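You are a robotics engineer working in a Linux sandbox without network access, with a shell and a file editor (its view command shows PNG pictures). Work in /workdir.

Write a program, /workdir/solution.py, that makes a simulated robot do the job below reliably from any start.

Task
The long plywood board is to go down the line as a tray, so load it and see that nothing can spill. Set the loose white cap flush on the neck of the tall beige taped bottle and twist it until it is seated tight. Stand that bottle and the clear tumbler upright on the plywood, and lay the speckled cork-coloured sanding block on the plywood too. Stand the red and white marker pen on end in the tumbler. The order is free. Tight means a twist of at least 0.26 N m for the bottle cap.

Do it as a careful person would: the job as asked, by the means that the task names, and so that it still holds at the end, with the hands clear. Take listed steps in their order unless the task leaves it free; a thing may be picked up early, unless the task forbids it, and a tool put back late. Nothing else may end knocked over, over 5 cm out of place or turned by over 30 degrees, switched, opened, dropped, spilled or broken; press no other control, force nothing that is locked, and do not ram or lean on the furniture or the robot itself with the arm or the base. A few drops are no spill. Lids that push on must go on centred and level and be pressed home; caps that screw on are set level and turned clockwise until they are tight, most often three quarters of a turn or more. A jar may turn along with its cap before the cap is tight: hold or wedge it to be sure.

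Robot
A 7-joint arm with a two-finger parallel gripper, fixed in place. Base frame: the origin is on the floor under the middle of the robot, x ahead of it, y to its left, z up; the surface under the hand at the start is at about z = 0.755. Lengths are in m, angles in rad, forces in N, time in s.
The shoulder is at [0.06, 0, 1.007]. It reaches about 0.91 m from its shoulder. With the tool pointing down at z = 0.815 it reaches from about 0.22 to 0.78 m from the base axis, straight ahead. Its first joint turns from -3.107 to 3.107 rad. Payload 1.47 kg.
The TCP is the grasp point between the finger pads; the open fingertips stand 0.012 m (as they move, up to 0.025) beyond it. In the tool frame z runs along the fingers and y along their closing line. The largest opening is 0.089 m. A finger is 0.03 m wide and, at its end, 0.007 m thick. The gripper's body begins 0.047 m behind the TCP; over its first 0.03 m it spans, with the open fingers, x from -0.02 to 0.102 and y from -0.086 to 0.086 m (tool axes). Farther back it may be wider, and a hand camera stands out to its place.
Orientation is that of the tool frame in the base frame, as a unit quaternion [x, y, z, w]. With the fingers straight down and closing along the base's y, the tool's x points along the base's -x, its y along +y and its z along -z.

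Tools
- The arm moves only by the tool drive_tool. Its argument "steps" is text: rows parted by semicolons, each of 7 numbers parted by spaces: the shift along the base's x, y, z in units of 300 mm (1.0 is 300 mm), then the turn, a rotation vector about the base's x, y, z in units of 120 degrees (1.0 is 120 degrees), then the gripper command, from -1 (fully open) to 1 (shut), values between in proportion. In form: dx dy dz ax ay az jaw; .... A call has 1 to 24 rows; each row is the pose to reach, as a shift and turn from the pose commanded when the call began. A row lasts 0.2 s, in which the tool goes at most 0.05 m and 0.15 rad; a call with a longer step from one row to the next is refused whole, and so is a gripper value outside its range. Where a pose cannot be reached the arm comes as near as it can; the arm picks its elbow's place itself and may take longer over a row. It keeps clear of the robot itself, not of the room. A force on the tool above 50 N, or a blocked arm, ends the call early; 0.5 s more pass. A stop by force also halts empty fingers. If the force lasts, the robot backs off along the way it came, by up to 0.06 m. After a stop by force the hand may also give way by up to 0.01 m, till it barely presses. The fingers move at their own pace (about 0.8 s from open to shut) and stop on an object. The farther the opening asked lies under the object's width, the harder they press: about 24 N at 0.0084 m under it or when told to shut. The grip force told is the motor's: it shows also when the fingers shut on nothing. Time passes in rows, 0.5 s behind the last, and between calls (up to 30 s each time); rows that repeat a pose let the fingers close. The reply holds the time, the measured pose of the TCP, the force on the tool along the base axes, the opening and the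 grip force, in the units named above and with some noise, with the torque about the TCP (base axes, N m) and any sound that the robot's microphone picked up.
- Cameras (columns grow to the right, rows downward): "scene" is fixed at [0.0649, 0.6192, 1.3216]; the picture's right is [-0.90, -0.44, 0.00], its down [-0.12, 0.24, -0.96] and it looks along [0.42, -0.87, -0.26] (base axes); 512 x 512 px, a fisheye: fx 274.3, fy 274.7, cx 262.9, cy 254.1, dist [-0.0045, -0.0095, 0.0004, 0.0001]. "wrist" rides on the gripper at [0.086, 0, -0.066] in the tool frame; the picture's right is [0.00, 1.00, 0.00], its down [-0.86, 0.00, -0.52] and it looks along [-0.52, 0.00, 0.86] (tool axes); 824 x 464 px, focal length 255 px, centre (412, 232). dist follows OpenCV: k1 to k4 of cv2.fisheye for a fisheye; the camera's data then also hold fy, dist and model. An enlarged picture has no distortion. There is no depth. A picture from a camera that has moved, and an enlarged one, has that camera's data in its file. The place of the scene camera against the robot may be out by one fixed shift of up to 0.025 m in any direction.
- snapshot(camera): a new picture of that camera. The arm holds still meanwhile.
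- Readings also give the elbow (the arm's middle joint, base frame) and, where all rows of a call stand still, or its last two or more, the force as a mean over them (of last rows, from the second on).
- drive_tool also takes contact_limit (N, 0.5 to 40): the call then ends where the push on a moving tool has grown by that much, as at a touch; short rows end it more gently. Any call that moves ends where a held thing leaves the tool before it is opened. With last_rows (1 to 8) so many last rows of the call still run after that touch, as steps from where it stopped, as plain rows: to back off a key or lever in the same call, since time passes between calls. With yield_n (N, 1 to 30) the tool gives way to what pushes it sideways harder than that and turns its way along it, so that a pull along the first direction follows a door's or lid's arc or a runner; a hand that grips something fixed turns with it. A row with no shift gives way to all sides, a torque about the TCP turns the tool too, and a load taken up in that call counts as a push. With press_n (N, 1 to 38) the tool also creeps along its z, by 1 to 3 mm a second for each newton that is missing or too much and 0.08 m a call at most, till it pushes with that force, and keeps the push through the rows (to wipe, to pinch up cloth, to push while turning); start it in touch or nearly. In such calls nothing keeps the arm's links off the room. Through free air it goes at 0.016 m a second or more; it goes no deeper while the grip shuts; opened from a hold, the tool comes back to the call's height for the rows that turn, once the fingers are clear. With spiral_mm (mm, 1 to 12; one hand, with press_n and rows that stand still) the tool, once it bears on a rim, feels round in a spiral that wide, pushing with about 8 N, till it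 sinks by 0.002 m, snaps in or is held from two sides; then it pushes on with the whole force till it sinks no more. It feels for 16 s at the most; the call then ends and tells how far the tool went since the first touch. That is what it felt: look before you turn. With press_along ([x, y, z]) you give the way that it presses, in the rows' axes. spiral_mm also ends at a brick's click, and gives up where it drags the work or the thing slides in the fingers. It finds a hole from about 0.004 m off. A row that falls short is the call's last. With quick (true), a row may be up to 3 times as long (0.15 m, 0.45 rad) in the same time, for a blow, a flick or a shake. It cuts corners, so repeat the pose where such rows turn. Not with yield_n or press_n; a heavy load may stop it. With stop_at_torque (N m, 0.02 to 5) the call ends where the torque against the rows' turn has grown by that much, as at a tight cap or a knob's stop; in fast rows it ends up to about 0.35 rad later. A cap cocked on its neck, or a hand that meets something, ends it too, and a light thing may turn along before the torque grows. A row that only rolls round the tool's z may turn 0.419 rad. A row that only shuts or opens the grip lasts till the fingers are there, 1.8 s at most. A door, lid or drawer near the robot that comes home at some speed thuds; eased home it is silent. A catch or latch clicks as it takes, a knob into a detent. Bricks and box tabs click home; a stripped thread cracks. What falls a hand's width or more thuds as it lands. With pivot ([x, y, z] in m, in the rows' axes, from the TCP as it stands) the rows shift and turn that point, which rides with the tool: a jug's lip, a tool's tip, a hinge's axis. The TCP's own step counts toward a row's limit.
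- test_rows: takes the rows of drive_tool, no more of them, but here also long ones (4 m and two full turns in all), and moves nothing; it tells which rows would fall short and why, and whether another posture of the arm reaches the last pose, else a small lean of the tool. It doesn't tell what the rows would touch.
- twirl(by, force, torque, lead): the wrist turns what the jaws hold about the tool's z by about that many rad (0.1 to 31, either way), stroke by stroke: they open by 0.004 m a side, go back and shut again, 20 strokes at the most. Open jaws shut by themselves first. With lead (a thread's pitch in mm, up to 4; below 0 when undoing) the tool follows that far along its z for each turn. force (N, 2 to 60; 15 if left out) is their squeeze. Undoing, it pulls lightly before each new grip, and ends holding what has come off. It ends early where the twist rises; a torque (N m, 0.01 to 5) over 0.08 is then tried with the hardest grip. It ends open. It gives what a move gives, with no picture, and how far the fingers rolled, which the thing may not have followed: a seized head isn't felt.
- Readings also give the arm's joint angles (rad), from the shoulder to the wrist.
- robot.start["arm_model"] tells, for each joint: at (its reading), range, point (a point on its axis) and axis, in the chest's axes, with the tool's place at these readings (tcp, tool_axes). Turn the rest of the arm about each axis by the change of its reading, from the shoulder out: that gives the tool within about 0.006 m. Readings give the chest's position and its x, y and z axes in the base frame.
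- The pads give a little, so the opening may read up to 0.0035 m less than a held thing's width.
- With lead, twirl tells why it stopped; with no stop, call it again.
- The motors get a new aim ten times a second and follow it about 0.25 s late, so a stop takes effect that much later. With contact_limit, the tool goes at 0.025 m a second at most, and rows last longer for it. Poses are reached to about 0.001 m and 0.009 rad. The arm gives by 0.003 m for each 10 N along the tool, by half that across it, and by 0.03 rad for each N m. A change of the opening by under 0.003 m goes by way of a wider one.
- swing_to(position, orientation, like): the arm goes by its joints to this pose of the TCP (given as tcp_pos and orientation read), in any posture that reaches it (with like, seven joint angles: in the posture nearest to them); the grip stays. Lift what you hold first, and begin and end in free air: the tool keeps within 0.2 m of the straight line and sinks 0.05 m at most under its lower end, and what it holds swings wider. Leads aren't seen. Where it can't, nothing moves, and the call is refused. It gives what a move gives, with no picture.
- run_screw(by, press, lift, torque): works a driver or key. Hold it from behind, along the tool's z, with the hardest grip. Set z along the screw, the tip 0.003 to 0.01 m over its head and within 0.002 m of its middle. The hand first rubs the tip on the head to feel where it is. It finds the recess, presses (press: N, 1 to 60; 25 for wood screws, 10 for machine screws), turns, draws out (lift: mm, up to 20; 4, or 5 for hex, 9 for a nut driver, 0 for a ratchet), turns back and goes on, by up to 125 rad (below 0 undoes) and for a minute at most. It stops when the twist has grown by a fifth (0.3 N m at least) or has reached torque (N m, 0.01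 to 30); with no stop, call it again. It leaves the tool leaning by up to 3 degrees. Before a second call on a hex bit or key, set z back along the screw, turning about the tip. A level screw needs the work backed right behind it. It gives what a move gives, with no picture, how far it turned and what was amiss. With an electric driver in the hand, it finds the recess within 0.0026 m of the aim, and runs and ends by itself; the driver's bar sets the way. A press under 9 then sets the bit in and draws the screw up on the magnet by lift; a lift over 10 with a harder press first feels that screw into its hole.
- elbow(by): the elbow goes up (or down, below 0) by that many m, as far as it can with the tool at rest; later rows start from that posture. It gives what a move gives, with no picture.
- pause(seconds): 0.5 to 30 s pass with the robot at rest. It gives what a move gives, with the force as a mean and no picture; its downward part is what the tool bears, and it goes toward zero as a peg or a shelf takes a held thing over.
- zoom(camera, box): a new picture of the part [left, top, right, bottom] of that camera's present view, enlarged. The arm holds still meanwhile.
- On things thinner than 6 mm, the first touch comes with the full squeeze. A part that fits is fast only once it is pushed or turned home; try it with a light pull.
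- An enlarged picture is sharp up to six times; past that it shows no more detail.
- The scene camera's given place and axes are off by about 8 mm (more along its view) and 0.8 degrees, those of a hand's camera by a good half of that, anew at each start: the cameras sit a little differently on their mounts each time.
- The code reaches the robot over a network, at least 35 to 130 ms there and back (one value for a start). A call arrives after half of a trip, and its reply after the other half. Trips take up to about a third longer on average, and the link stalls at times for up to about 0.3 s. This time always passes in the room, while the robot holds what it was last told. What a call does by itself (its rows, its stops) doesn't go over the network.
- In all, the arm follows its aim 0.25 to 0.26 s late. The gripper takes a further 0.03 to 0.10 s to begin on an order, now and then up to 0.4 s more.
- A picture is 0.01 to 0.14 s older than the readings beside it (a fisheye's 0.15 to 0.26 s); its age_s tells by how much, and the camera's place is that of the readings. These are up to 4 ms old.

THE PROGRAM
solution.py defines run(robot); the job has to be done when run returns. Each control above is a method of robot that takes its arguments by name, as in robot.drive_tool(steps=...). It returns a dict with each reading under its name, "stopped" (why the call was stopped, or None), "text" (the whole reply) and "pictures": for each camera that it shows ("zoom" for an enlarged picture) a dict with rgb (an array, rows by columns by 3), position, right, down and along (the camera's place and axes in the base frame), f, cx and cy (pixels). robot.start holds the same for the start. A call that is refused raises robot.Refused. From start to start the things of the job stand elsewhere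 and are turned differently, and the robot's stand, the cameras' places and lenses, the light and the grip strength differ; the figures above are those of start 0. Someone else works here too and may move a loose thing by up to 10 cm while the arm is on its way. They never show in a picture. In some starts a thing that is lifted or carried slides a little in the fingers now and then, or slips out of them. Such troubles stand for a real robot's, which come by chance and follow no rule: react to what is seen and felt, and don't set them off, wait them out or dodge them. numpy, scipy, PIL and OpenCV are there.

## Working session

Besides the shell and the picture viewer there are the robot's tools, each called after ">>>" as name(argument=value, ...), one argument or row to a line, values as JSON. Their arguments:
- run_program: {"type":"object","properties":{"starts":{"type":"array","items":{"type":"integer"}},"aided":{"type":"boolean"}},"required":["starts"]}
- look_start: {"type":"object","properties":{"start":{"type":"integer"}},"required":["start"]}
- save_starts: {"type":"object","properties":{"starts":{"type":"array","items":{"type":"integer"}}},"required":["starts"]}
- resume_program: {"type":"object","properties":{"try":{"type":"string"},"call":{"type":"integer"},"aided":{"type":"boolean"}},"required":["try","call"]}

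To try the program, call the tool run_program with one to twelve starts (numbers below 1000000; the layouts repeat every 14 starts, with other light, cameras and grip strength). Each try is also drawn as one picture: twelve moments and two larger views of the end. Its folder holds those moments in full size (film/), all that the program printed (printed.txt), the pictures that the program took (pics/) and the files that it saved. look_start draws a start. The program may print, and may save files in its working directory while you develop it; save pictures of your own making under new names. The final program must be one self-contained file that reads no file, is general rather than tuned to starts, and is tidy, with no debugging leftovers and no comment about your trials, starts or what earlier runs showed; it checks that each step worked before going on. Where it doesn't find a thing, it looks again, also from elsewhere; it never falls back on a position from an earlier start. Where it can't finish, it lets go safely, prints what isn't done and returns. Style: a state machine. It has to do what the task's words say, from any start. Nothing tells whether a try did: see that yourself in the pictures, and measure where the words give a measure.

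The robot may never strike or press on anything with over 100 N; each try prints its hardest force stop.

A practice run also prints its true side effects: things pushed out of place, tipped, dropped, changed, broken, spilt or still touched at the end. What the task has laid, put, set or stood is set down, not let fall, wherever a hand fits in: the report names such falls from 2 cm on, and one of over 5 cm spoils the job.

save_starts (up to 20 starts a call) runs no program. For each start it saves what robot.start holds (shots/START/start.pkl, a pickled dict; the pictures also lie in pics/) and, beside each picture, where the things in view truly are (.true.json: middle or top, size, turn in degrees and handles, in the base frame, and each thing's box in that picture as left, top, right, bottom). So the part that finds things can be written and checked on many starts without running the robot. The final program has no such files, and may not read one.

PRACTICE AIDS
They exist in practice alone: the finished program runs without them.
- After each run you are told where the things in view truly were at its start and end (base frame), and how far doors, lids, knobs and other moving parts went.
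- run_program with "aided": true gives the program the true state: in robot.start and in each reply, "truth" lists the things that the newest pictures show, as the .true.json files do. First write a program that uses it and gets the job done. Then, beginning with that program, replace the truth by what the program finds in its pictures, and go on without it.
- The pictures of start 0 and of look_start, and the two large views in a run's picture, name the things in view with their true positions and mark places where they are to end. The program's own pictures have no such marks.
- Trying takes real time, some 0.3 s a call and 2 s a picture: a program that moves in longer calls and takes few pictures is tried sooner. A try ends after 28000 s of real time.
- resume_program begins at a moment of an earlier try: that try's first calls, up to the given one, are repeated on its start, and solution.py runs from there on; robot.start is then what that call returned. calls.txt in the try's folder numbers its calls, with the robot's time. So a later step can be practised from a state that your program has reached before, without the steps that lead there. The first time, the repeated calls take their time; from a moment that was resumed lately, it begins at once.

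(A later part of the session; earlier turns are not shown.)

```bash
cd /workdir && cat dev/p1_head.py dev/p2_vision.py
```

```text
"""Load the plywood tray with the sanding block, the tumbler with the marker in it and the capped bottle.

The hand camera surveys the bench, calibrates its own mount and finds the things by their shapes and
colours. A state machine then takes the chores one by one: look, plan, grip, carry, set down, check.
The cap gets its last twist on the rubber belt, where a downward push keeps the bottle from turning.
Lengths are in m, angles in rad, forces in N.
"""
import collections
import contextlib
import copy
import enum
import itertools
import math
from dataclasses import dataclass, replace

import cv2
import numpy as np
from scipy.optimize import least_squares
from scipy.spatial import cKDTree
from scipy.spatial.transform import Rotation

UP = np.array([0.0, 0.0, 1.0])
STILL = np.zeros(3)

# The bench: the heights of its steel ledge, its belt and the board on that, and the square that is searched.
LEDGE_TOP, BELT_TOP, BOARD_TOP = 0.755, 0.747, 0.753
BENCH_MIDDLE, BENCH_HALF = np.array([0.45, 0.15, 0.752]), 0.75

# The things of the job.
BOARD_LENGTH, BOARD_WIDTH = 0.364, 0.135
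BLOCK_LENGTH, BLOCK_WIDTH, BLOCK_HEIGHT = 0.110, 0.062, 0.030
MARKER_LENGTH, MARKER_RADIUS = 0.135, 0.009
TUMBLER_RADIUS, TUMBLER_HEIGHT = 0.040, 0.092
CAP_RADIUS, CAP_HEIGHT = 0.0165, 0.016
BOTTLE_RADIUS, BOTTLE_HEIGHT, CAPPED_HEIGHT = 0.029, 0.253, 0.257
CAP_ENTRY, TUMBLER_FLOOR = 0.009, 0.014

# The hand, in the tool frame.
FULL_OPENING = 0.0888
CAMERA_PLACE = np.array([0.086, 0.0, -0.066])
CAMERA_AXES = np.array([[0.0, -0.856, -0.517], [1.0, 0.0, 0.0], [0.0, -0.517, 0.856]])
CAMERA_TILT = math.radians(31.1)
PICTURE_SIZE, FOCAL_LENGTH = np.array([824, 464]), 255.0

# The arm.
ELBOW_RANGE = (0.75, 2.85)
SAFE_HEIGHT = 1.12


def turn(vector):
    """The rotation matrix of a rotation vector."""
    return cv2.Rodrigues(np.asarray(vector, float))[0]


def turn_between(start, end):
    """The rotation vector, in base axes, that takes one orientation to another."""
    return Rotation.from_matrix(end @ start.T).as_rotvec()


def lean(azimuth, tilt):
    """Tool axes with the camera on the side of `azimuth` and the fingers tilted that way from straight down."""
    return turn(azimuth * UP) @ turn([0.0, -tilt, 0.0]) @ np.diag([1.0, -1.0, -1.0])


def heading(angle):
    return np.array([math.cos(angle), math.sin(angle), 0.0])


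def bearing(vector):
    return math.atan2(vector[1], vector[0])


def wrap(angle):
    return (angle + math.pi) % (2 * math.pi) - math.pi


def apart(a, b):
    """The level distance between two points."""
    return math.hypot(a[0] - b[0], a[1] - b[1])


def at_height(point, z):
    return np.array([point[0], point[1], z])


def finger_reach(opening):
    """How far the fingertips stand beyond the TCP at an opening."""
    return float(np.interp(opening, [0.0, 0.018, 0.034, 0.049, 0.067, 0.080, 0.089],
                           [0.0244, 0.0255, 0.0248, 0.0230, 0.0196, 0.0158, 0.0124]))


def hand_boxes(opening):
    """The hand as boxes (lowest corner, highest corner); the two fingers come first."""
    pad, tip = opening / 2, finger_reach(opening)
    knuckle = 0.056 + 0.36 * opening
    sides = [((-0.015, pad, tip - 0.042), (0.015, pad + 0.011, tip)),
             ((-0.015, pad, tip - 0.060), (0.015, pad + 0.022, tip - 0.030)),
             ((-0.010, 0.020, -0.095), (0.010, knuckle, -0.042))]
    boxes = []
    for low, high in sides:
        boxes += [(low, high), ((low[0], -high[1], low[2]), (high[0], -low[1], high[2]))]
    boxes += [((-0.024, -0.050, -0.085), (0.024, 0.050, -0.047)),
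              ((-0.038, -0.050, -0.190), (0.038, 0.050, -0.085)),
              ((-0.058, -0.018, -0.125), (-0.030, 0.018, -0.087)),
              ((0.035, -0.006, -0.135), (0.080, 0.006, -0.095)),
              ((0.076, -0.015, -0.102), (0.113, 0.015, -0.064))]
    return np.array(boxes)


def corners(box):
    return np.array(list(itertools.product(*box.T)))


@dataclass
class Thing:
    """Where a thing is: the middle of its underside, and the way its long axis points."""
    kind: str
    foot: np.ndarray
    yaw: float = 0.0


# ---------------------------------------------------------------------------------------------------------------
# Seeing
# ---------------------------------------------------------------------------------------------------------------

class Camera:
    """What is learnt about the hand camera: the error of its mount, and its colour cast."""

    def __init__(self):
        self.mount = np.zeros(6)
        self.gains = np.ones(3, np.float32)

    def calibrate(self, pictures):
        """Find the mount error under which the rays to matched features meet. Tells whether that worked."""
        sift = cv2.SIFT_create(3000, contrastThreshold=0.02, enable_precise_upscale=True)
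        rays, marks = [], []
        for picture in pictures:
            points, described = sift.detectAndCompute(cv2.cvtColor(picture.rgb, cv2.COLOR_RGB2GRAY), picture.clear)
            flat = (np.array([point.pt for point in points]).reshape(-1, 2) - picture.centre) / picture.focal
            ray = np.c_[flat, np.ones(len(flat))]
            rays.append(ray / np.linalg.norm(ray, axis=1, keepdims=True))
            marks.append(described)
        pairs = [(i, j, rays[i][best.queryIdx], rays[j][best.trainIdx])
                 for i, j in itertools.combinations(range(len(pictures)), 2) if min(len(rays[i]), len(rays[j])) > 2
                 for best, second in cv2.BFMatcher().knnMatch(marks[i], marks[j], k=2)
                 if best.distance < 0.75 * second.distance]
        if len(pairs) < 100:
            return False
        first, second, ray_a, ray_b = map(np.array, zip(*pairs))
        given_axes = np.array([picture.given_axes for picture in pictures])
        given_places = np.array([picture.given_place for picture in pictures])

        def misses(mount):
            axes, places = given_axes @ turn(mount[:3]), given_places + given_axes @ mount[3:]
            a, b = np.einsum("nij,nj->ni", axes[first], ray_a), np.einsum("nij,nj->ni", axes[second], ray_b)
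            base, normal = places[second] - places[first], np.cross(a, b)
            square = (normal ** 2).sum(1) + 1e-9
            depths = np.array([(np.cross(base, ray) * normal).sum(1) / square for ray in (b, a)])
            return (base * normal).sum(1) / np.sqrt(square) / (np.hypot(*depths) + 1e-9), depths

        mount = np.zeros(6)
        for gate, spread in ((0.03, 0.004), (0.006, 0.0015), (0.003, 0.001)):
            miss, depths = misses(mount)
            good = (np.abs(miss) < gate) & (depths.min(0) > 0.15) & (depths.max(0) < 3.0)
            mount = least_squares(lambda x: np.r_[misses(x)[0][good] / spread, x[:3] / 0.02, x[3:] / 0.01],
                                  mount, loss="cauchy").x
        if good.sum() < 100:
            return False
        self.mount = mount
        return True

    def balance(self, belt):
        """Correct the gains so that the colour seen on the belt becomes its plain grey-green."""
        gains = self.gains * BELT_COLOUR / belt
        self.gains = (gains / gains.mean()).astype(np.float32)


class Picture:
    """A picture of the hand camera, with the pixels that the hand itself covers masked out."""

    def __init__(self, data, camera, opening):
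        self.rgb = np.ascontiguousarray(data["rgb"], dtype=np.uint8)
        self.camera = camera
        self.focal = float(data["f"])
        self.centre = np.array([data["cx"], data["cy"]]) - 0.5
        self.given_place = np.array(data["position"], float)
        self.given_axes = np.array([data["right"], data["down"], data["along"]], float).T
        self.clear = np.full(self.rgb.shape[:2], 255, np.uint8)
        tool = self.given_axes @ CAMERA_AXES.T
        margin = np.array([[-1.0], [1.0]]) * [0.003, 0.001, 0.003]
        for box in hand_boxes(opening)[:7]:
            self.blank(self.given_place + (corners(box + margin) - CAMERA_PLACE) @ tool.T)

    @property
    def place(self):
        return self.given_place + self.given_axes @ self.camera.mount[3:]

    @property
    def colours(self):
        return cv2.GaussianBlur(self.rgb, (0, 0), 1.0) * self.camera.gains

    def pixels(self, points):
        """Column and row of each point; far outside the picture for points behind the camera."""
        local = (points - self.place) @ (self.given_axes @ turn(self.camera.mount[:3]))
        flat = local[..., :2] / np.maximum(local[..., 2:], 1e-3)
        return np.clip(flat * self.focal + self.centre, -2e4, 2e4).astype(np.float32)

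    def blank(self, points):
        """Mask out what the convex hull of the points covers."""
        cv2.fillConvexPoly(self.clear, cv2.convexHull(np.rint(self.pixels(points)).astype(np.int32)), 0)

    def without(self, bodies):
        """A copy with some bodies, given as points, masked out."""
        other = copy.copy(self)
        other.clear = self.clear.copy()
        for points in bodies:
            other.blank(points)
        return other

    def read(self, image, points):
        """The values that an image of this picture's size has at the points; zero outside it."""
        columns, rows = np.rint(self.pixels(points)).astype(int).T
        inside = (columns >= 0) & (columns < image.shape[1]) & (rows >= 0) & (rows < image.shape[0])
        return image[rows * inside, columns * inside] * inside

    def spread(self, points, step):
        """The colours seen at a level grid of points `step` apart, and where they are seen at all."""
        pixels = self.pixels(points)
        blur = 0.4 * step * self.focal / max(np.abs(self.place[2] - points[0, 0, 2]), 0.05)
        rgb = cv2.GaussianBlur(self.rgb, (0, 0), blur) if blur > 0.7 else self.rgb
        colours = cv2.remap(rgb, pixels, None, cv2.INTER_LINEAR, borderMode=cv2.BORDER_REPLICATE)
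        seen = cv2.remap(self.clear, pixels, None, cv2.INTER_NEAREST) > 0
        return colours.astype(np.float32) * self.camera.gains, seen


BELT_COLOUR = np.array([97.0, 107.0, 105.0])


def ramp(values, low, high):
    return np.clip((values - low) / (high - low), 0.0, 1.0)


def warmth(colours):
    return (colours[..., 0] - colours[..., 2]) / (colours[..., 0] + colours[..., 2] + 20)


def redness(colours):
    return (colours[..., 0] - colours[..., 1]) / (colours[..., 0] + colours[..., 1] + 20)


def wood(colours, step):
    return ramp(warmth(colours), 0.09, 0.17) * ramp(redness(colours), 0.26, 0.20) * ramp(colours[..., 0], 40, 70)


def cork(colours, step):
    """Wood colour that is speckled: its shade varies in every direction, unlike at an edge."""
    down, across = np.gradient(cv2.GaussianBlur(np.log(colours[..., 1] + 10), (0, 0), max(0.0006 / step, 0.3)))
    xx, yy, xy = (cv2.GaussianBlur(part, (0, 0), 0.0025 / step) for part in (across ** 2, down ** 2, across * down))
    weakest = np.maximum((xx + yy) / 2 - np.hypot((xx - yy) / 2, xy), 0)
    return wood(colours, step) * ramp(np.sqrt(weakest), 0.014, 0.026)


def red(colours, step):
    return ramp(redness(colours), 0.14, 0.26) * ramp(colours[..., 2] / (colours[..., 1] + 1), 0.7, 0.85)


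def white(colours, step):
    return ramp(colours.min(-1), 90, 150) * ramp(np.abs(warmth(colours) - 0.02), 0.12, 0.07)


def beige(colours, step):
    warm = warmth(colours)
    return ramp(warm, 0.025, 0.055) * ramp(warm, 0.22, 0.17) * ramp(colours[..., 0], 45, 70)


def edges(colours, step):
    """The direction of clear edges as a doubled angle, so that both sides of a line agree."""
    smooth = cv2.GaussianBlur(colours, (0, 0), 0.7)
    slope = (cv2.Scharr(smooth, -1, 1, 0) + 1j * cv2.Scharr(smooth, -1, 0, 1)) / 32
    return (slope ** 2).sum(-1) / ((np.abs(slope) ** 2).sum(-1) + 30)


def patch(length, width, shift=0.0):
    """A template that wants its feature inside a rectangle."""
    def weights(x, y, step):
        return ramp(np.maximum(np.abs(x - shift) - length / 2, np.abs(y) - width / 2), step / 2, -step / 2)
    return weights


def framed(length, width, band, shift=0.0):
    """A template that wants its feature inside a rectangle and not in a band around it."""
    def weights(x, y, step):
        inside = patch(length, width, shift)(x, y, step)
        around = patch(length + 2 * band, width + 2 * band, shift)(x, y, step) - inside
        return inside - around * inside.sum() / around.sum()
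    return weights


def disc(radius, hole=-1.0):
    def weights(x, y, step):
        distance = np.hypot(x, y)
        return ramp(distance - radius, step / 2, -step / 2) * (distance > hole)
    return weights


def ring(radius):
    """A template that wants edges running along a circle."""
    def weights(x, y, step):
        return np.exp(-0.5 * ((np.hypot(x, y) - radius) / step) ** 2 - 2j * np.arctan2(y, x))
    return weights


@dataclass
class Look:
    """How a thing looks: layers of (height over its foot, feature, template, weight).

    It fits within `radius` and repeats after a turn by `period`. It is sought on a grid of `step` and counts as
    found with a score of `enough`; the score shrinks if less than the share `in_view` is seen. A round top is
    given as `rim`: its height and the radii of its edges.
    """
    layers: list
    radius: float
    period: float = 0.0
    step: float = 0.002
    enough: float = 0.5
    in_view: float = 0.5
    rim: tuple = ()


def marker_layers(height):
    """The red cap, the red tail and the white barrel between them."""
    return [(height, red, framed(0.046, 0.018, 0.005, 0.0445), 2), (height, red, framed(0.010, 0.015, 0.005, -0.0625), 1),
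            (height, white, patch(0.070, 0.010, -0.018), 1)]


CAP_EDGE, NECK_EDGES = 0.0161, (0.0122, 0.0135)
BLOCK_LAYERS = [(BLOCK_HEIGHT, cork, framed(BLOCK_LENGTH, BLOCK_WIDTH, 0.012), 1),
                (BLOCK_HEIGHT, cork, patch(BLOCK_LENGTH, BLOCK_WIDTH), 1)]
BOARD_LOOK = Look([(0.0, wood, framed(BOARD_LENGTH, BOARD_WIDTH, 0.02), 1)], 0.23, math.pi, 0.005, 0.6)
FROM_AFAR = {
    "board": BOARD_LOOK,
    "block": Look(BLOCK_LAYERS, 0.085, math.pi, 0.0025, 0.4),
    "marker": Look(marker_layers(MARKER_RADIUS), 0.08, 2 * math.pi, 0.003, 0.35),
    "tumbler": Look([(TUMBLER_HEIGHT, edges, ring(0.039), 2), (0.003, edges, ring(0.027), 1)], 0.05, enough=0.15),
    "cap": Look([(CAP_HEIGHT, edges, ring(CAP_RADIUS), 3), (CAP_HEIGHT, white, disc(0.013), 1)], 0.025, enough=0.35),
    "bottle": Look([(z, beige, disc(BOTTLE_RADIUS), 1) for z in (0.02, 0.07, 0.12, 0.17, 0.21)], 0.035,
                   step=0.004, enough=0.4),
}
FROM_NEAR = {
    "board": replace(BOARD_LOOK, step=0.002, in_view=0.12),
    "block": Look(BLOCK_LAYERS, 0.085, math.pi, 0.0008, 0.66),
    "marker": Look(marker_layers(0.015), 0.08, 2 * math.pi, 0.0008, 0.5),
    "tumbler": Look([(TUMBLER_HEIGHT, edges, ring(0.039), 1)], 0.045, step=0.0008, enough=0.45),
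    "cap": Look([(CAP_HEIGHT, edges, ring(CAP_EDGE), 4), (CAP_HEIGHT, white, disc(0.013), 1)], 0.02,
                step=0.0004, rim=(CAP_HEIGHT, CAP_EDGE)),
    "bottle": Look([*((BOTTLE_HEIGHT, edges, ring(radius), 1.5) for radius in NECK_EDGES),
                    (0.22, beige, disc(0.024, 0.020), 1)], 0.027, step=0.0004, rim=(BOTTLE_HEIGHT, *NECK_EDGES)),
    "capped bottle": Look([(CAPPED_HEIGHT, edges, ring(CAP_EDGE), 3), (CAPPED_HEIGHT, white, disc(0.013), 1),
                           (0.21, beige, disc(0.026, 0.022), 1)], 0.029, step=0.0004, enough=0.58,
                          rim=(CAPPED_HEIGHT, CAP_EDGE)),
}


def level_grid(middle, half, step):
    """Points of a square level grid; x grows with the column and y with the row."""
    ticks = np.arange(-round(half / step), round(half / step) + 1) * step
    return np.stack([*np.meshgrid(ticks, ticks), np.zeros((len(ticks),) * 2)], -1) + middle


def correlate(image, kernel):
    if np.iscomplexobj(kernel):
        return correlate(image.real, kernel.real) - correlate(image.imag, kernel.imag)
    return cv2.matchTemplate(np.ascontiguousarray(image, np.float32), np.ascontiguousarray(kernel, np.float32),
                             cv2.TM_CCORR)


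def match(look, pictures, middle, half, yaws=None, count=1):
    """The best places for a look within `half` of `middle`, as a list of (foot, yaw, score)."""
    step = look.step
    kernel_grid, places = level_grid(STILL, look.radius, step), level_grid(middle, half, step)
    grid = level_grid(middle, (len(kernel_grid) // 2 + len(places) // 2) * step, step)
    fused = {}
    for height, feature, _, _ in look.layers:
        if (height, feature) not in fused:
            total, views = 0.0, 0.0
            for picture in pictures:
                colours, seen = picture.spread(grid + height * UP, step)
                total, views = total + feature(colours, step) * seen, views + seen
            fused[height, feature] = total, views
    if yaws is None:
        yaws = np.arange(0.0, look.period, math.radians(5)) if look.period else [0.0]
    best, best_yaw = np.full(places.shape[:2], -1.0), np.zeros(places.shape[:2])
    for yaw in yaws:
        x, y = kernel_grid @ heading(yaw), kernel_grid @ heading(yaw + math.pi / 2)
        score = 0.0
        for height, feature, template, weight in look.layers:
            total, views = fused[height, feature]
            kernel = template(x, y, step)
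            for part in [kernel] if np.iscomplexobj(kernel) else [np.maximum(kernel, 0), np.minimum(kernel, 0)]:
                if part.any():
                    least = np.abs(part).sum() * max(look.in_view, 0.35 * (len(pictures) - 1))
                    score = score + weight * correlate(total, part) / np.maximum(correlate(views, np.abs(part)), least)
        score /= sum(layer[3] for layer in look.layers)
        best_yaw[score > best] = yaw
        best = np.maximum(best, score)
    found = []
    for _ in range(count):
        peak = np.unravel_index(best.argmax(), best.shape)
        distance = np.linalg.norm(places - places[peak], axis=-1)
        weights = np.maximum(best - best[peak] + 0.04, 0) * (distance < 3.5 * step)
        found.append(((places * weights[..., None]).sum((0, 1)) / weights.sum(), best_yaw[peak], best[peak]))
        best[distance < max(look.radius / 2, 0.02)] = -1.0
    return found


def gauge(picture, middle, radii):
    """The middle of a level rim that is near a point, with a score. The rim's size tells its height."""
    look = Look([(0.0, edges, ring(radius), 1) for radius in radii], max(radii) + 0.002, step=0.0002)
    sight = (picture.place - middle) / (picture.place - middle)[2]
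    found = [match(look, [picture], middle + rise * sight, 0.003)[0] for rise in np.arange(-0.005, 0.0051, 0.0005)]
    middles, _, scores = map(np.array, zip(*found))
    weights = np.maximum(scores - scores.max() + 0.04, 0)
    return weights @ middles / weights.sum(), scores.max()


def recognise(look, picture, guess, half, support):
    """The best place for a look within `half` of a guess, found roughly and then finely."""
    rough = replace(look, step=2.5 * look.step)
    (foot, yaw, _), = match(rough, [picture], guess, half)
    yaws = yaw + np.radians(np.arange(-6, 7)) if look.period else None
    foot, yaw, score = match(look, [picture], at_height(foot, support(foot)), 0.012, yaws)[0]
    if look.rim and score > look.enough and np.linalg.norm(foot + look.rim[0] * UP - picture.place) < 0.2:
        rim, quality = gauge(picture, foot + look.rim[0] * UP, look.rim[1:])
        log("gauge", (1000 * (rim - foot - look.rim[0] * UP)).round(1), round(quality, 2))
        foot = at_height(rim, foot[2])
    return foot, yaw, score


def marker_stands(pictures, tumbler):
    """Whether pictures from several sides agree on a red end over the tumbler's rim and a barrel inside it."""
    def agreed(features, radius, low, high):
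        points = np.vstack([level_grid(tumbler.foot + z * UP, radius, 0.003).reshape(-1, 3)
                            for z in np.arange(low, high, 0.003)])
        return np.all([picture.read(sum(feature(picture.colours, 0) for feature in features) > 0.4, points)
                       for picture in pictures], 0).sum()

    log("marker", agreed([red], 0.07, TUMBLER_HEIGHT + 0.02, MARKER_LENGTH + 0.015), agreed([red, white], 0.024, 0.025, 0.06))
    return (agreed([red], 0.07, TUMBLER_HEIGHT + 0.02, MARKER_LENGTH + 0.015) > 8
            and agreed([red, white], 0.024, 0.025, 0.06) > 30)
```

```bash
cd /workdir && cat dev/p3_motion.py dev/p4_plan.py dev/p5_planner.py
```

```text
# ---------------------------------------------------------------------------------------------------------------
# Moving
# ---------------------------------------------------------------------------------------------------------------

class Trouble(Exception):
    """A step did not work."""


@dataclass
class Pose:
    """A pose of the tool whose closing line is level."""
    position: np.ndarray
    azimuth: float
    tilt: float = 0.0

    @property
    def axes(self):
        return lean(self.azimuth, self.tilt)

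    def shifted(self, by):
        return replace(self, position=self.position + by)

    def raised(self, by):
        return self.shifted(by * UP)


class Kinematics:
    """The arm's geometry, to tell beforehand what it reaches and where its links will be."""

    def __init__(self, start):
        model = start["arm_model"]
        chest, chest_axes = np.array(start["chest position"]), np.array(start["chest axes"])
        self.points = chest + np.array(model["point"]) @ chest_axes
        self.shafts = np.array(model["axis"]) @ chest_axes
        self.shafts /= np.linalg.norm(self.shafts, axis=1, keepdims=True)
        self.tcp = chest + np.array(model["tcp"]) @ chest_axes
        self.tool = Rotation.from_matrix((np.array(model["tool_axes"]) @ chest_axes).T).as_matrix()
        self.readings = np.array(model["at"])
        self.limits = np.array(model["range"]) + [0.1, -0.1]
        self.limits[3] = ELBOW_RANGE
        self.shoulder = self.points[1]
        wrist = (self.points[5] - self.tcp) @ self.tool
        self.wrist_behind, self.wrist_aside = -wrist[2], math.hypot(*wrist[:2])
        self.reach = np.linalg.norm(self.forward(np.eye(7)[3] * ELBOW_RANGE[0])[2][5] - self.shoulder)

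    def outward(self, point):
        return bearing(point - self.shoulder)

    def twist(self, pose):
        """How far the hand is turned from having its camera on the outside."""
        return wrap(pose.azimuth - self.outward(pose.position))

    def forward(self, joints):
        """The TCP, the tool's axes, and a point on each joint's shaft with that shaft's direction."""
        axes, shift, points, shafts = np.eye(3), np.zeros(3), [], []
        for point, shaft, angle in zip(self.points, self.shafts, joints - self.readings):
            points.append(axes @ point + shift)
            shafts.append(axes @ shaft)
            axes = axes @ turn(shaft * angle)
            shift = points[-1] - axes @ point
        return axes @ self.tcp + shift, axes @ self.tool, np.array(points), np.array(shafts)

    def solve(self, pose, joints=None):
        """Joint angles for a pose, with the elbow up or near the given ones; None if it is out of reach."""
        ease, wanted = np.array([1.0, 1.0, 0.4, 1.0, 1.0, 1.0, 1.0]), pose.axes
        x, y, z = (self.shoulder - pose.position) @ wanted
        if math.hypot(math.hypot(x, y) - self.wrist_aside, z + self.wrist_behind) > self.reach:
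            return None
        if joints is None:
            joints = np.array([self.outward(pose.position), 0.0, 0.0, 1.6, 0.0, 1.3, -self.twist(pose)])
        for _ in range(40):
            tcp, axes, points, shafts = self.forward(joints)
            miss = np.r_[pose.position - tcp, 0.3 * cv2.Rodrigues(wanted @ axes.T)[0].ravel()]
            if np.linalg.norm(miss) < 5e-4:
                return joints
            jacobian = np.vstack([np.cross(shafts, tcp - points).T, 0.3 * shafts.T]) * ease
            change = ease * (jacobian.T @ np.linalg.solve(jacobian @ jacobian.T + 1e-4 * np.eye(6), miss))
            joints = np.clip(joints + change * min(1.0, 0.4 / np.abs(change).max()), *self.limits.T)
        return None

    def links(self, joints):
        """Points along the middle of the forearm and the wrist."""
        tcp, axes, points, shafts = self.forward(joints)
        return np.vstack([points[5] - np.linspace(0.0, 0.32, 9)[:, None] * shafts[4],
                          np.linspace(points[5], tcp - 0.24 * axes[:, 2], 3)])

    def between(self, start, end, shares):
        """Poses on the straight line between two. The twist goes the way that the wrist can, and is over early."""
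        poses = []
        for share in shares:
            position = start.position + share * (end.position - start.position)
            twist = self.twist(end) + (self.twist(start) - self.twist(end)) * max(1 - share / 0.85, 0.0) ** 1.5
            poses.append(Pose(position, self.outward(position) + twist, start.tilt + share * (end.tilt - start.tilt)))
        return poses


class Arm:
    """The robot's controls, in metres and radians."""

    def __init__(self, robot):
        self.robot = robot
        self.reply = robot.start
        self.kinematics = Kinematics(robot.start)
        self.camera = Camera()
        self.aperture = FULL_OPENING
        self.aim = self.position

    @property
    def position(self):
        return np.array(self.reply["tcp_pos"])

    @property
    def axes(self):
        return Rotation.from_quat(self.reply["orientation"]).as_matrix()

    @property
    def pose(self):
        axes = self.axes
        azimuth = bearing(axes[:, 1]) + math.pi / 2
        return Pose(self.position, azimuth, math.atan2(axes[:, 2] @ heading(azimuth), -axes[2, 2]))

    @property
    def opening(self):
        return self.reply["gripper_width"]

    @property
    def force(self):
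        return np.array(self.reply.get("mean force", self.reply["ft_force"]))

    def drive(self, rows, **options):
        """Run rows of (shift, rotation vector) from the commanded pose. Gives the reason if they were stopped."""
        jaw = 1 - 2 * self.aperture / FULL_OPENING
        steps = "; ".join(" ".join(f"{value:.6f}" for value in (*shift / 0.3, *spin / math.radians(120), jaw))
                          for shift, spin in rows)
        self.reply = self.robot.drive_tool(steps=steps, **options)
        self.aim = self.aim + rows[-1][0]
        if self.reply["stopped"] or "press_n" in options or apart(self.aim, self.position) > 0.003:
            self.aim = self.position
        return self.reply["stopped"]

    def rest(self, rows=3):
        self.drive([(STILL, STILL)] * rows)

    def set_jaws(self, aperture):
        self.aperture = aperture
        self.rest()

    def move(self, target, pace=0.045):
        """Go straight to a pose, gently at both ends and by at most `pace` in a row."""
        start = self.pose
        for count in itertools.count(2):
            poses = self.kinematics.between(start, target, (1 - np.cos(np.linspace(0, math.pi, count + 1))) / 2)
            if all(np.linalg.norm(b.position - a.position) <= pace
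                   and np.linalg.norm(turn_between(a.axes, b.axes)) <= 0.12 for a, b in zip(poses, poses[1:])):
                break
        for first in range(1, len(poses), 24):
            stopped = self.drive([(pose.position - self.aim, turn_between(self.axes, pose.axes))
                                  for pose in poses[first:first + 24]])
            if stopped:
                raise Trouble(f"a move was stopped: {stopped}")
        self.confirm(target)

    def swing(self, target):
        """Go to a pose high over the bench: by the joints, which also sets the posture straight, or else straight."""
        joints = self.kinematics.solve(target)
        if joints is None:
            raise Trouble("a pose is out of reach")
        try:
            self.reply = self.robot.swing_to(position=target.position.tolist(), like=joints.tolist(),
                                             orientation=Rotation.from_matrix(target.axes).as_quat().tolist())
            self.aim = target.position
            self.confirm(target)
        except self.robot.Refused:
            log("swing refused", joints, self.reply["joint angles"])
            self.move(target)

    def confirm(self, target):
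        if (np.linalg.norm(target.position - self.position) > 0.008
                or np.linalg.norm(turn_between(self.axes, target.axes)) > 0.06):
            raise Trouble("the arm fell short of its aim")

    def lower(self, end, limit, pace=0.003):
        """Go down to a point close to straight below, or until the push grows by `limit`. Tells whether it touched."""
        while True:
            start = self.position
            aside, depth = at_height(end - self.aim, 0.0), min(start[2] - end[2], 24 * pace)
            count = max(math.ceil(depth / pace - 1e-6), 2)
            rows = [(aside * min(row / 2, 1) - UP * depth * row / count, STILL) for row in range(1, count + 1)]
            if self.drive(rows, contact_limit=limit):
                return True
            if depth > 0.004 and start[2] - self.position[2] < depth / 2:
                raise Trouble("the arm does not go down")
            if depth < 24 * pace:
                return False

    def bear(self, push):
        """Push along the fingers with a force, giving way sideways so that what is under them does not lean."""
        for _ in range(4):
            self.drive([(STILL, STILL)] * 12, press_n=push, yield_n=1.0)
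            if abs(self.force[2] - push) < 2.0 and np.linalg.norm(self.force[:2]) < 1.0:
                break
        log("bear", push, _, self.force)

    def twist_torque(self):
        """The torque against a clockwise turn, as the mean of some readings."""
        readings = [self.reply["ft_torque"][2]]
        for _ in range(4):
            self.settle()
            readings.append(self.reply["ft_torque"][2])
        return np.mean(readings)

    def settle(self):
        self.reply = self.robot.pause(seconds=0.5)

    def snapshot(self):
        self.settle()
        return Picture(self.robot.snapshot(camera="wrist")["pictures"]["wrist"], self.camera, self.opening)

    def zoom(self, point, radius):
        """An enlarged picture of what lies within `radius` of a point."""
        self.settle()
        local = (self.axes.T @ (point - self.position) - CAMERA_PLACE) @ CAMERA_AXES
        depth = max(local[2], 0.04)
        half = np.clip(FOCAL_LENGTH * radius / depth, 40, PICTURE_SIZE / 2)
        middle = np.clip(PICTURE_SIZE / 2 + FOCAL_LENGTH * local[:2] / depth, half, PICTURE_SIZE - half)
        reply = self.robot.zoom(camera="wrist", box=[int(edge) for edge in (*middle - half, *middle + half)])
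        return Picture(reply["pictures"]["zoom"], self.camera, self.opening)


# ---------------------------------------------------------------------------------------------------------------
# The bench
# ---------------------------------------------------------------------------------------------------------------

def cylinder(radius, height):
    """Points on the side and the top of an upright cylinder that stands on the origin."""
    circle = np.array([heading(angle) for angle in np.linspace(0, 2 * math.pi, 28, endpoint=False)])
    return np.vstack([radius * circle + z * UP for z in np.linspace(0, height, math.ceil(height / 0.012) + 1)]
                     + [0.5 * radius * circle + height * UP])


def brick(length, width, height):
    """Points all through a brick that lies on the origin."""
    spans = ((-length / 2, length / 2), (-width / 2, width / 2), (0.0, height))
    return np.array(list(itertools.product(*(np.linspace(low, high, math.ceil((high - low) / 0.01) + 1)
                                             for low, high in spans))))


SHAPES = {"board": brick(BOARD_LENGTH, BOARD_WIDTH, 0.0),
          "block": brick(BLOCK_LENGTH, BLOCK_WIDTH, BLOCK_HEIGHT),
          "marker": brick(MARKER_LENGTH, 2 * MARKER_RADIUS, 2 * MARKER_RADIUS),
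          "tumbler": cylinder(TUMBLER_RADIUS, TUMBLER_HEIGHT),
          "cap": cylinder(CAP_RADIUS, CAP_HEIGHT),
          "bottle": np.vstack([cylinder(BOTTLE_RADIUS, 0.21), cylinder(CAP_RADIUS, 0.047) + 0.21 * UP]),
          "standing marker": cylinder(0.06, 0.045) + TUMBLER_HEIGHT * UP}


def shape(thing, margin=0.0):
    """Points that outline a thing where it is."""
    points = SHAPES[thing.kind]
    return thing.foot + (points + margin * np.sign(points)) @ turn(thing.yaw * UP).T


def inside_board(board, points):
    """How far each point lies inside the board's edge."""
    local = np.abs((points - board.foot) @ turn(board.yaw * UP))
    return np.minimum(BOARD_LENGTH / 2 - local[..., 0], BOARD_WIDTH / 2 - local[..., 1])


class Bench:
    """What is known of the bench: the things of the job, the belt, and the clutter as a cloud of points."""
    STEP = 0.005

    def __init__(self):
        self.things = {}
        self.grid = level_grid(BENCH_MIDDLE, BENCH_HALF, self.STEP)
        self.across, self.belt_edges = heading(0.0), (0.0, 0.0)
        self.bare_belt = np.zeros(self.grid.shape[:2], bool)
        self.clutter = np.zeros((0, 3))

    def inside_belt(self, points):
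        """How far each point lies inside the belt's edges."""
        return np.minimum(points @ self.across - self.belt_edges[0], self.belt_edges[1] - points @ self.across)

    def depth_in(self, mask):
        """For each cell of the grid, how far it lies inside a mask."""
        return cv2.distanceTransform(mask.astype(np.uint8), cv2.DIST_L2, 5) * self.STEP

    def support(self, point):
        """The height of what a thing at this place stands on."""
        if inside_board(self.things["board"], point) > 0:
            return BOARD_TOP
        return BELT_TOP if self.inside_belt(point) > 0 else LEDGE_TOP

    def note(self, thing):
        """Record where a thing is; nothing else can be in that place."""
        self.things[thing.kind] = thing
        distances, _ = cKDTree(shape(thing)[:, :2]).query(self.clutter[:, :2], distance_upper_bound=0.008)
        self.clutter = self.clutter[distances > 0.008]

    def from_above(self, pictures):
        """The median colour of each cell, and whether it was seen."""
        colours, seen = map(np.array, zip(*(picture.spread(self.grid, self.STEP) for picture in pictures)))
        median = np.ma.median(np.ma.array(colours, mask=np.stack([~seen] * 3, -1)), 0)
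        return median.filled(0).astype(np.float32) + 1, seen.any(0)

    def belt_colour(self, colours, seen):
        """The colour that surrounds the board."""
        beyond = -inside_board(self.things["board"], self.grid)
        return np.median(colours[seen & (beyond > 0.012) & (beyond < 0.04)], 0)

    def chart(self, pictures):
        """Outline the belt and whatever lies about that is not part of the job."""
        pictures = [picture.without(shape(thing, 0.008) for thing in self.things.values()) for picture in pictures]
        colours, seen = self.from_above(pictures)
        ratio = np.log(cv2.GaussianBlur(colours / self.belt_colour(colours, seen), (0, 0), 0.7))
        shade = ratio.mean(-1)
        alike = (np.abs(shade) < 0.4) & (np.linalg.norm(ratio - shade[..., None], axis=-1) < 0.03)
        for thing in self.things.values():
            seen &= cKDTree(shape(thing)[:, :2]).query(self.grid[..., :2], distance_upper_bound=0.02)[0] > 0.02
        self.fit_belt(self.grid[seen], np.where(alike[seen], 1.0, -1.0))
        inside = self.inside_belt(self.grid)
        self.bare_belt = (inside > 0) & (alike | ~seen)

        blobs = self.depth_in(~self.bare_belt & (inside > 0.01))
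        heights = np.minimum(5 * blobs, 0.13) * (cv2.dilate(blobs, np.ones((11, 11))) > 0.02)
        ledge = seen & (inside < 0) & (inside > -0.2)
        heights[ledge & ((colours.min(-1) < 0.7 * colours.max(-1)) | (shade < -0.15))] = 0.02
        wooden = ledge & (self.depth_in(~ledge | (wood(colours, self.STEP) < 0.3)) < 0.02)
        heights[wooden] = np.maximum(heights[wooden], self.wood_heights(pictures, self.grid[wooden]))
        hidden = cv2.erode(heights, np.ones((3, 3))) - 0.01
        self.clutter = np.vstack([self.grid[(hidden < z) & (z <= heights)] + z * UP for z in np.arange(1, 14) / 100])

    def fit_belt(self, points, votes):
        """Find the straight strip that gathers the most votes."""
        best = 0.0
        for angle in np.radians(np.arange(0.0, 180.0, 1.0)):
            offsets = points @ heading(angle)
            sums = np.r_[0.0, np.cumsum(np.bincount(((offsets - offsets.min()) / self.STEP).astype(int), votes))]
            gains = sums - np.minimum.accumulate(sums)
            if gains.max() > best:
                best, last = gains.max(), gains.argmax()
                self.across = heading(angle)
                self.belt_edges = offsets.min() + self.STEP * np.array([sums[:last].argmin(), last])

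    def wood_heights(self, pictures, feet):
        """Over each foot, the highest point that shows wood in nearly all pictures."""
        masks = [wood(picture.colours, self.STEP) > 0.3 for picture in pictures]
        heights = np.zeros(len(feet))
        for height in np.arange(2, 11) / 100:
            views = np.array([picture.read(picture.clear, feet + height * UP) > 0 for picture in pictures])
            solid = np.array([picture.read(mask, feet + height * UP) for picture, mask in zip(pictures, masks)])
            heights[(views.sum(0) >= 3) & ((solid & views).sum(0) >= 0.8 * views.sum(0))] = height
        return heights


# ---------------------------------------------------------------------------------------------------------------
# Planning
# ---------------------------------------------------------------------------------------------------------------

@dataclass
class Grip:
    """How a kind of thing is gripped; heights are over its foot and tilts in degrees."""
    width: float
    opening: float
    lowest_tip: float
    contact_height: float
    tilts: tuple
    shifts: tuple = (0.0,)
    pitch: float = 0.0


GRIPS = {"block": Grip(BLOCK_WIDTH, 0.080, 0.005, 0.018, (0, 15, 25, 35, 43, 50), (0.0, -0.017, 0.017, -0.034, 0.034)),
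         "tumbler": Grip(2 * TUMBLER_RADIUS, FULL_OPENING, 0.056, 0.085, (0, 15, 25, 35, 43, 50, 57)),
         "marker": Grip(2 * MARKER_RADIUS, 0.042, 0.002, MARKER_RADIUS, (-20, -10), (0.04, 0.028), math.radians(72)),
         "cap": Grip(2 * CAP_RADIUS, 0.055, 0.0025, 0.009, (0, -12, -22, -30)),
         "bottle": Grip(0.030, 0.060, 0.233, 0.246, (0, 20, 35, 45, 55, 65))}
HOVER = 0.05


@dataclass
class Hold:
    """A thing in the hand: its outline and the point it is set down on, in the tool frame."""
    thing: Thing
    grasp: Pose

    def __post_init__(self):
        anchor = self.thing.foot
        if self.thing.kind == "marker":
            anchor = anchor + MARKER_RADIUS * UP - MARKER_LENGTH / 2 * heading(self.grasp.azimuth)
        self.anchor = (anchor - self.grasp.position) @ self.grasp.axes * [1.0, 0.0, 1.0]
        self.points = (shape(self.thing) - self.grasp.position) @ self.grasp.axes
        self.grip = GRIPS[self.thing.kind]

    def outline(self, pose):
        return pose.position + self.points @ pose.axes.T

    def pose_for(self, spot, azimuth):
        """The tool's pose that sets the thing down on a spot."""
        tilt = self.grasp.tilt + self.grip.pitch
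        return Pose(spot - lean(azimuth, tilt) @ self.anchor, azimuth, tilt)

    def left_at(self, pose):
        """The thing as it stands once it is let go at a pose."""
        return replace(self.thing, foot=pose.position + pose.axes @ self.anchor,
                       yaw=self.thing.yaw + pose.azimuth - self.grasp.azimuth)


def cheapest(options, further_cost):
    """Of options given as (cost, option), the one that costs least with further_cost(option, budget) added."""
    least, best = math.inf, None
    for cost, option in sorted(options, key=lambda pair: pair[0]):
        if cost >= least - 0.05:
            break
        cost += further_cost(option, least - cost)
        if cost < least:
            least, best = cost, option
    return least, best


def box_gap(points, boxes):
    """The least distance from any point to any box; below zero for a point inside one."""
    beyond = np.abs(points[:, None] - boxes.mean(1)) - (boxes[:, 1] - boxes[:, 0]) / 2
    return (np.linalg.norm(np.maximum(beyond, 0), axis=-1) + np.minimum(beyond.max(-1), 0)).min(initial=1.0)


def camera_pose(place, azimuth, elevation):
    """The tool's pose that puts the camera at a place, looking `elevation` off straight down."""
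    tilt = elevation + CAMERA_TILT
    return Pose(place - lean(azimuth, tilt) @ CAMERA_PLACE, azimuth, tilt)


class Planner:
    """Chooses poses and routes that the arm reaches and that keep clear of what is on the bench."""

    def __init__(self, kinematics, bench):
        self.kinematics, self.bench = kinematics, bench
        self.failed = []

    def obstacles(self, *ignored):
        """What must not be touched, as (points, wanted clearance, weight)."""
        column = cylinder(0.065, 0.4) + self.kinematics.shoulder - 0.3 * UP
        groups = [(self.bench.clutter, 0.012, 2.0), (column, 0.03, 4.0)]
        groups += [(shape(thing), *((0.03, 10.0) if kind == "bottle" else (0.015, 3.0)))
                   for kind, thing in self.bench.things.items() if kind not in ("board", *ignored)]
        return [(cKDTree(points), wanted, weight) for points, wanted, weight in groups if len(points)]

    def crowding(self, poses, opening, obstacles, budget, hold=None):
        """A cost for passing through poses: it grows near obstacles, near the arm's limits and where it failed."""
        cost = sum(1 + (np.linalg.norm(turn_between(poses[0].axes, failed.axes)) < 0.3) for failed in self.failed
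                   if apart(poses[0].position, failed.position) < 0.012
                   and abs(math.sin(poses[0].azimuth - failed.azimuth)) < 0.3)
        boxes, joints = hand_boxes(opening), None
        for pose in poses:
            joints = self.kinematics.solve(pose, joints)
            if joints is None and pose is not poses[0]:
                joints = self.kinematics.solve(pose)
            if joints is None or cost > budget:
                return math.inf
            cost += max(0.0, 1.05 - joints[3], joints[3] - 2.6)
            links, axes = self.kinematics.links(joints), pose.axes
            for tree, wanted, weight in obstacles:
                near = tree.data[tree.query_ball_point(pose.position - 0.08 * axes[:, 2], 0.16)]
                gap = min(box_gap((near - pose.position) @ axes, boxes), tree.query(links)[0].min() - 0.06)
                if hold:
                    gap = min(gap, tree.query(hold.outline(pose), distance_upper_bound=0.04)[0].min() - 0.004)
                cost += weight * max(1 - gap / wanted, 0) ** 2
        return cost

    def azimuths(self, point, widest=2.4):
        """Azimuths for the hand at a point, each with a cost for how far the wrist twists."""
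        return [(0.25 * abs(twist), self.kinematics.outward(point) + twist)
                for twist in np.arange(-widest, widest + 0.01, 0.2)]

    def views(self, point):
        """Poses that look at a point: from as nearly overhead as the arm reaches, then from either side."""
        outward, backs = self.kinematics.outward(point), (0.0, 0.05, 0.1, 0.15, 0.2, 0.25)
        for twists, distances in (((0.0, -1.0, 1.0, -1.7, 1.7), backs), ((-0.8, -1.5, -2.2), backs[3:]),
                                  ((0.8, 1.5, 2.2), backs[3:])):
            for back, twist in itertools.product(distances, twists):
                place = at_height(point, SAFE_HEIGHT + 0.105) - back * heading(outward + twist)
                pose = camera_pose(place, outward + twist, math.atan2(back, place[2] - point[2]))
                if self.kinematics.solve(pose) is not None:
                    yield pose
                    break

    def lookout(self, hold, entry):
        """A pose behind and beside an entry pose, from which the hand does not hide what is under that."""
        options = [(0.0, entry.shifted(aside * entry.axes[:, 1] - 0.1 * heading(entry.azimuth))) for aside in (-0.12, 0.12)]
        obstacles = self.obstacles(hold.thing.kind)
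        _, pose = cheapest(options, lambda pose, budget: self.crowding([pose], hold.grip.width, obstacles, budget, hold))
        return pose or entry

    def high_over(self, pose):
        """The nearest pose over this one that is clear of everything on the bench."""
        outward = heading(self.kinematics.outward(pose.position))
        for shift in (0.0, -0.03, 0.03, -0.06, 0.06, -0.1, 0.1, -0.15, -0.2, -0.25):
            high = replace(pose, position=at_height(pose.position, SAFE_HEIGHT) + shift * outward)
            if self.kinematics.solve(high) is not None:
                return high
        raise Trouble("the arm cannot rise here")

    def grasp(self, thing, tilt):
        """The best pose for gripping a thing at a tilt, as (cost, pose)."""
        grip = GRIPS[thing.kind]
        height = grip.lowest_tip + finger_reach(grip.width) * math.cos(tilt) + 0.015 * abs(math.sin(tilt))
        back = max(height - grip.contact_height, 0.0) * math.tan(tilt)
        if thing.kind in ("block", "marker"):
            azimuths = [(0.25 * abs(wrap(azimuth - self.kinematics.outward(thing.foot))), azimuth)
                        for azimuth in (thing.yaw, thing.yaw + math.pi)]
        else:
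            azimuths = self.azimuths(thing.foot)
        options = [(cost + 0.2 * rank, Pose(thing.foot + height * UP + (shift - back) * heading(azimuth), azimuth, tilt))
                   for cost, azimuth in azimuths for rank, shift in enumerate(grip.shifts)]
        obstacles = self.obstacles(thing.kind)
        return cheapest(options, lambda pose, budget: self.crowding([pose, pose.raised(HOVER)], grip.opening,
                                                                    obstacles, budget))

    def spots(self, kind, goal):
        """Where a thing may be set down, as (cost, spot)."""
        things = self.bench.things
        if goal == "bottle":
            return [(0.0, things["bottle"].foot + (BOTTLE_HEIGHT - CAP_ENTRY) * UP)]
        if goal == "tumbler":
            foot = things["tumbler"].foot
            return [(0.0, foot + TUMBLER_FLOOR * UP - 0.01 * heading(self.kinematics.outward(foot)))]
        board = things["board"]
        if goal == "belt":
            room = self.bench.depth_in(self.bench.bare_belt & (inside_board(board, self.bench.grid) < 0))
            cells = self.bench.grid[::4, ::4][room[::4, ::4] > BOTTLE_RADIUS + 0.015]
            return [(3 * apart(cell, things[kind].foot) + 2 * apart(cell, self.kinematics.shoulder),
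                     at_height(cell, BELT_TOP)) for cell in cells if apart(cell, self.kinematics.shoulder) < 0.68]
        wanted = 0.0 if kind == "tumbler" else 0.11
        return [(12 * abs(abs(along) - wanted) + 15 * abs(across),
                 at_height(board.foot + turn(board.yaw * UP) @ [along, across, 0.0], BOARD_TOP))
                for along in np.linspace(-0.1375, 0.1375, 21) for across in (-0.022, -0.011, 0.0, 0.011, 0.022)]

    def set_down(self, hold, goal):
        """The best pose for letting a held thing go at its goal, as (cost, pose)."""
        kind = hold.thing.kind
        options = [(cost + twisting, (spot, azimuth)) for cost, spot in self.spots(kind, goal)
                   for twisting, azimuth in self.azimuths(spot, 2.4 if kind == "cap" else 1.2)]
        obstacles = self.obstacles(kind, goal)

        def further_cost(option, budget):
            pose, edge_cost = hold.pose_for(*option), 0.0
            if goal == "board":
                edge_cost = max(1 - inside_board(self.bench.things["board"], hold.outline(pose)).min() / 0.012, 0)
                if edge_cost > 0.7:
                    return math.inf
            return edge_cost + self.crowding([pose, pose.raised(max(ENTRIES[goal], HOVER))], hold.grip.opening,
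                                             obstacles, budget, hold)

        cost, option = cheapest(options, further_cost)
        return cost, option and hold.pose_for(*option)

    def pick(self, thing, goal):
        """The grasp that suits best both where a thing is and where it has to go."""
        best = (math.inf, None)
        for rank, tilt in enumerate(np.radians(GRIPS[thing.kind].tilts)):
            cost, grasp = self.grasp(thing, tilt)
            cost += (0.3 if thing.kind == "cap" else 0.12) * rank
            if cost < best[0]:
                best = min(best, (cost + self.set_down(Hold(thing, grasp), goal)[0], grasp), key=lambda pair: pair[0])
        if best[1] is None:
            raise Trouble(f"no way to grip the {thing.kind} and reach its place")
        return best[1]

    def route(self, hold, start, end, least_lift):
        """Poses that take a held thing to `end`: up, over by as low and short a way as is clear, and down."""
        span = end.position - start.position
        aside = heading(bearing(span) + math.pi / 2)
        options = []
        for lift in least_lift + np.array([0.0, 0.015, 0.04, 0.075, 0.12]):
            first = start.raised(lift)
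            last = end.raised(max(first.position[2] - end.position[2], 0.0))
            options.append((8 * lift, [first, last]))
            for share, offset in itertools.product((0.25, 0.5, 0.75), (-0.18, -0.09, 0.09, 0.18)):
                via = self.kinematics.between(first, last, [share])[0].shifted(offset * aside)
                options.append((8 * lift + 0.1 + 1.5 * abs(offset), [first, via, last]))
        obstacles = self.obstacles(hold.thing.kind)

        def further_cost(stops, budget):
            poses = [pose for a, b in zip(stops, stops[1:]) for pose in self.kinematics.between(
                a, b, np.linspace(0, 1, 3 + int(np.linalg.norm(b.position - a.position) / 0.025))[1:])]
            return self.crowding(poses, hold.grip.width, obstacles, 2 * budget, hold) / 2

        cost, stops = cheapest(options, further_cost)
        if stops is None:
            raise Trouble(f"no way to carry the {hold.thing.kind}")
        return stops + [end]


ENTRIES = {"board": 0.025, "belt": 0.025, "tumbler": 0.10, "bottle": 0.045}
```

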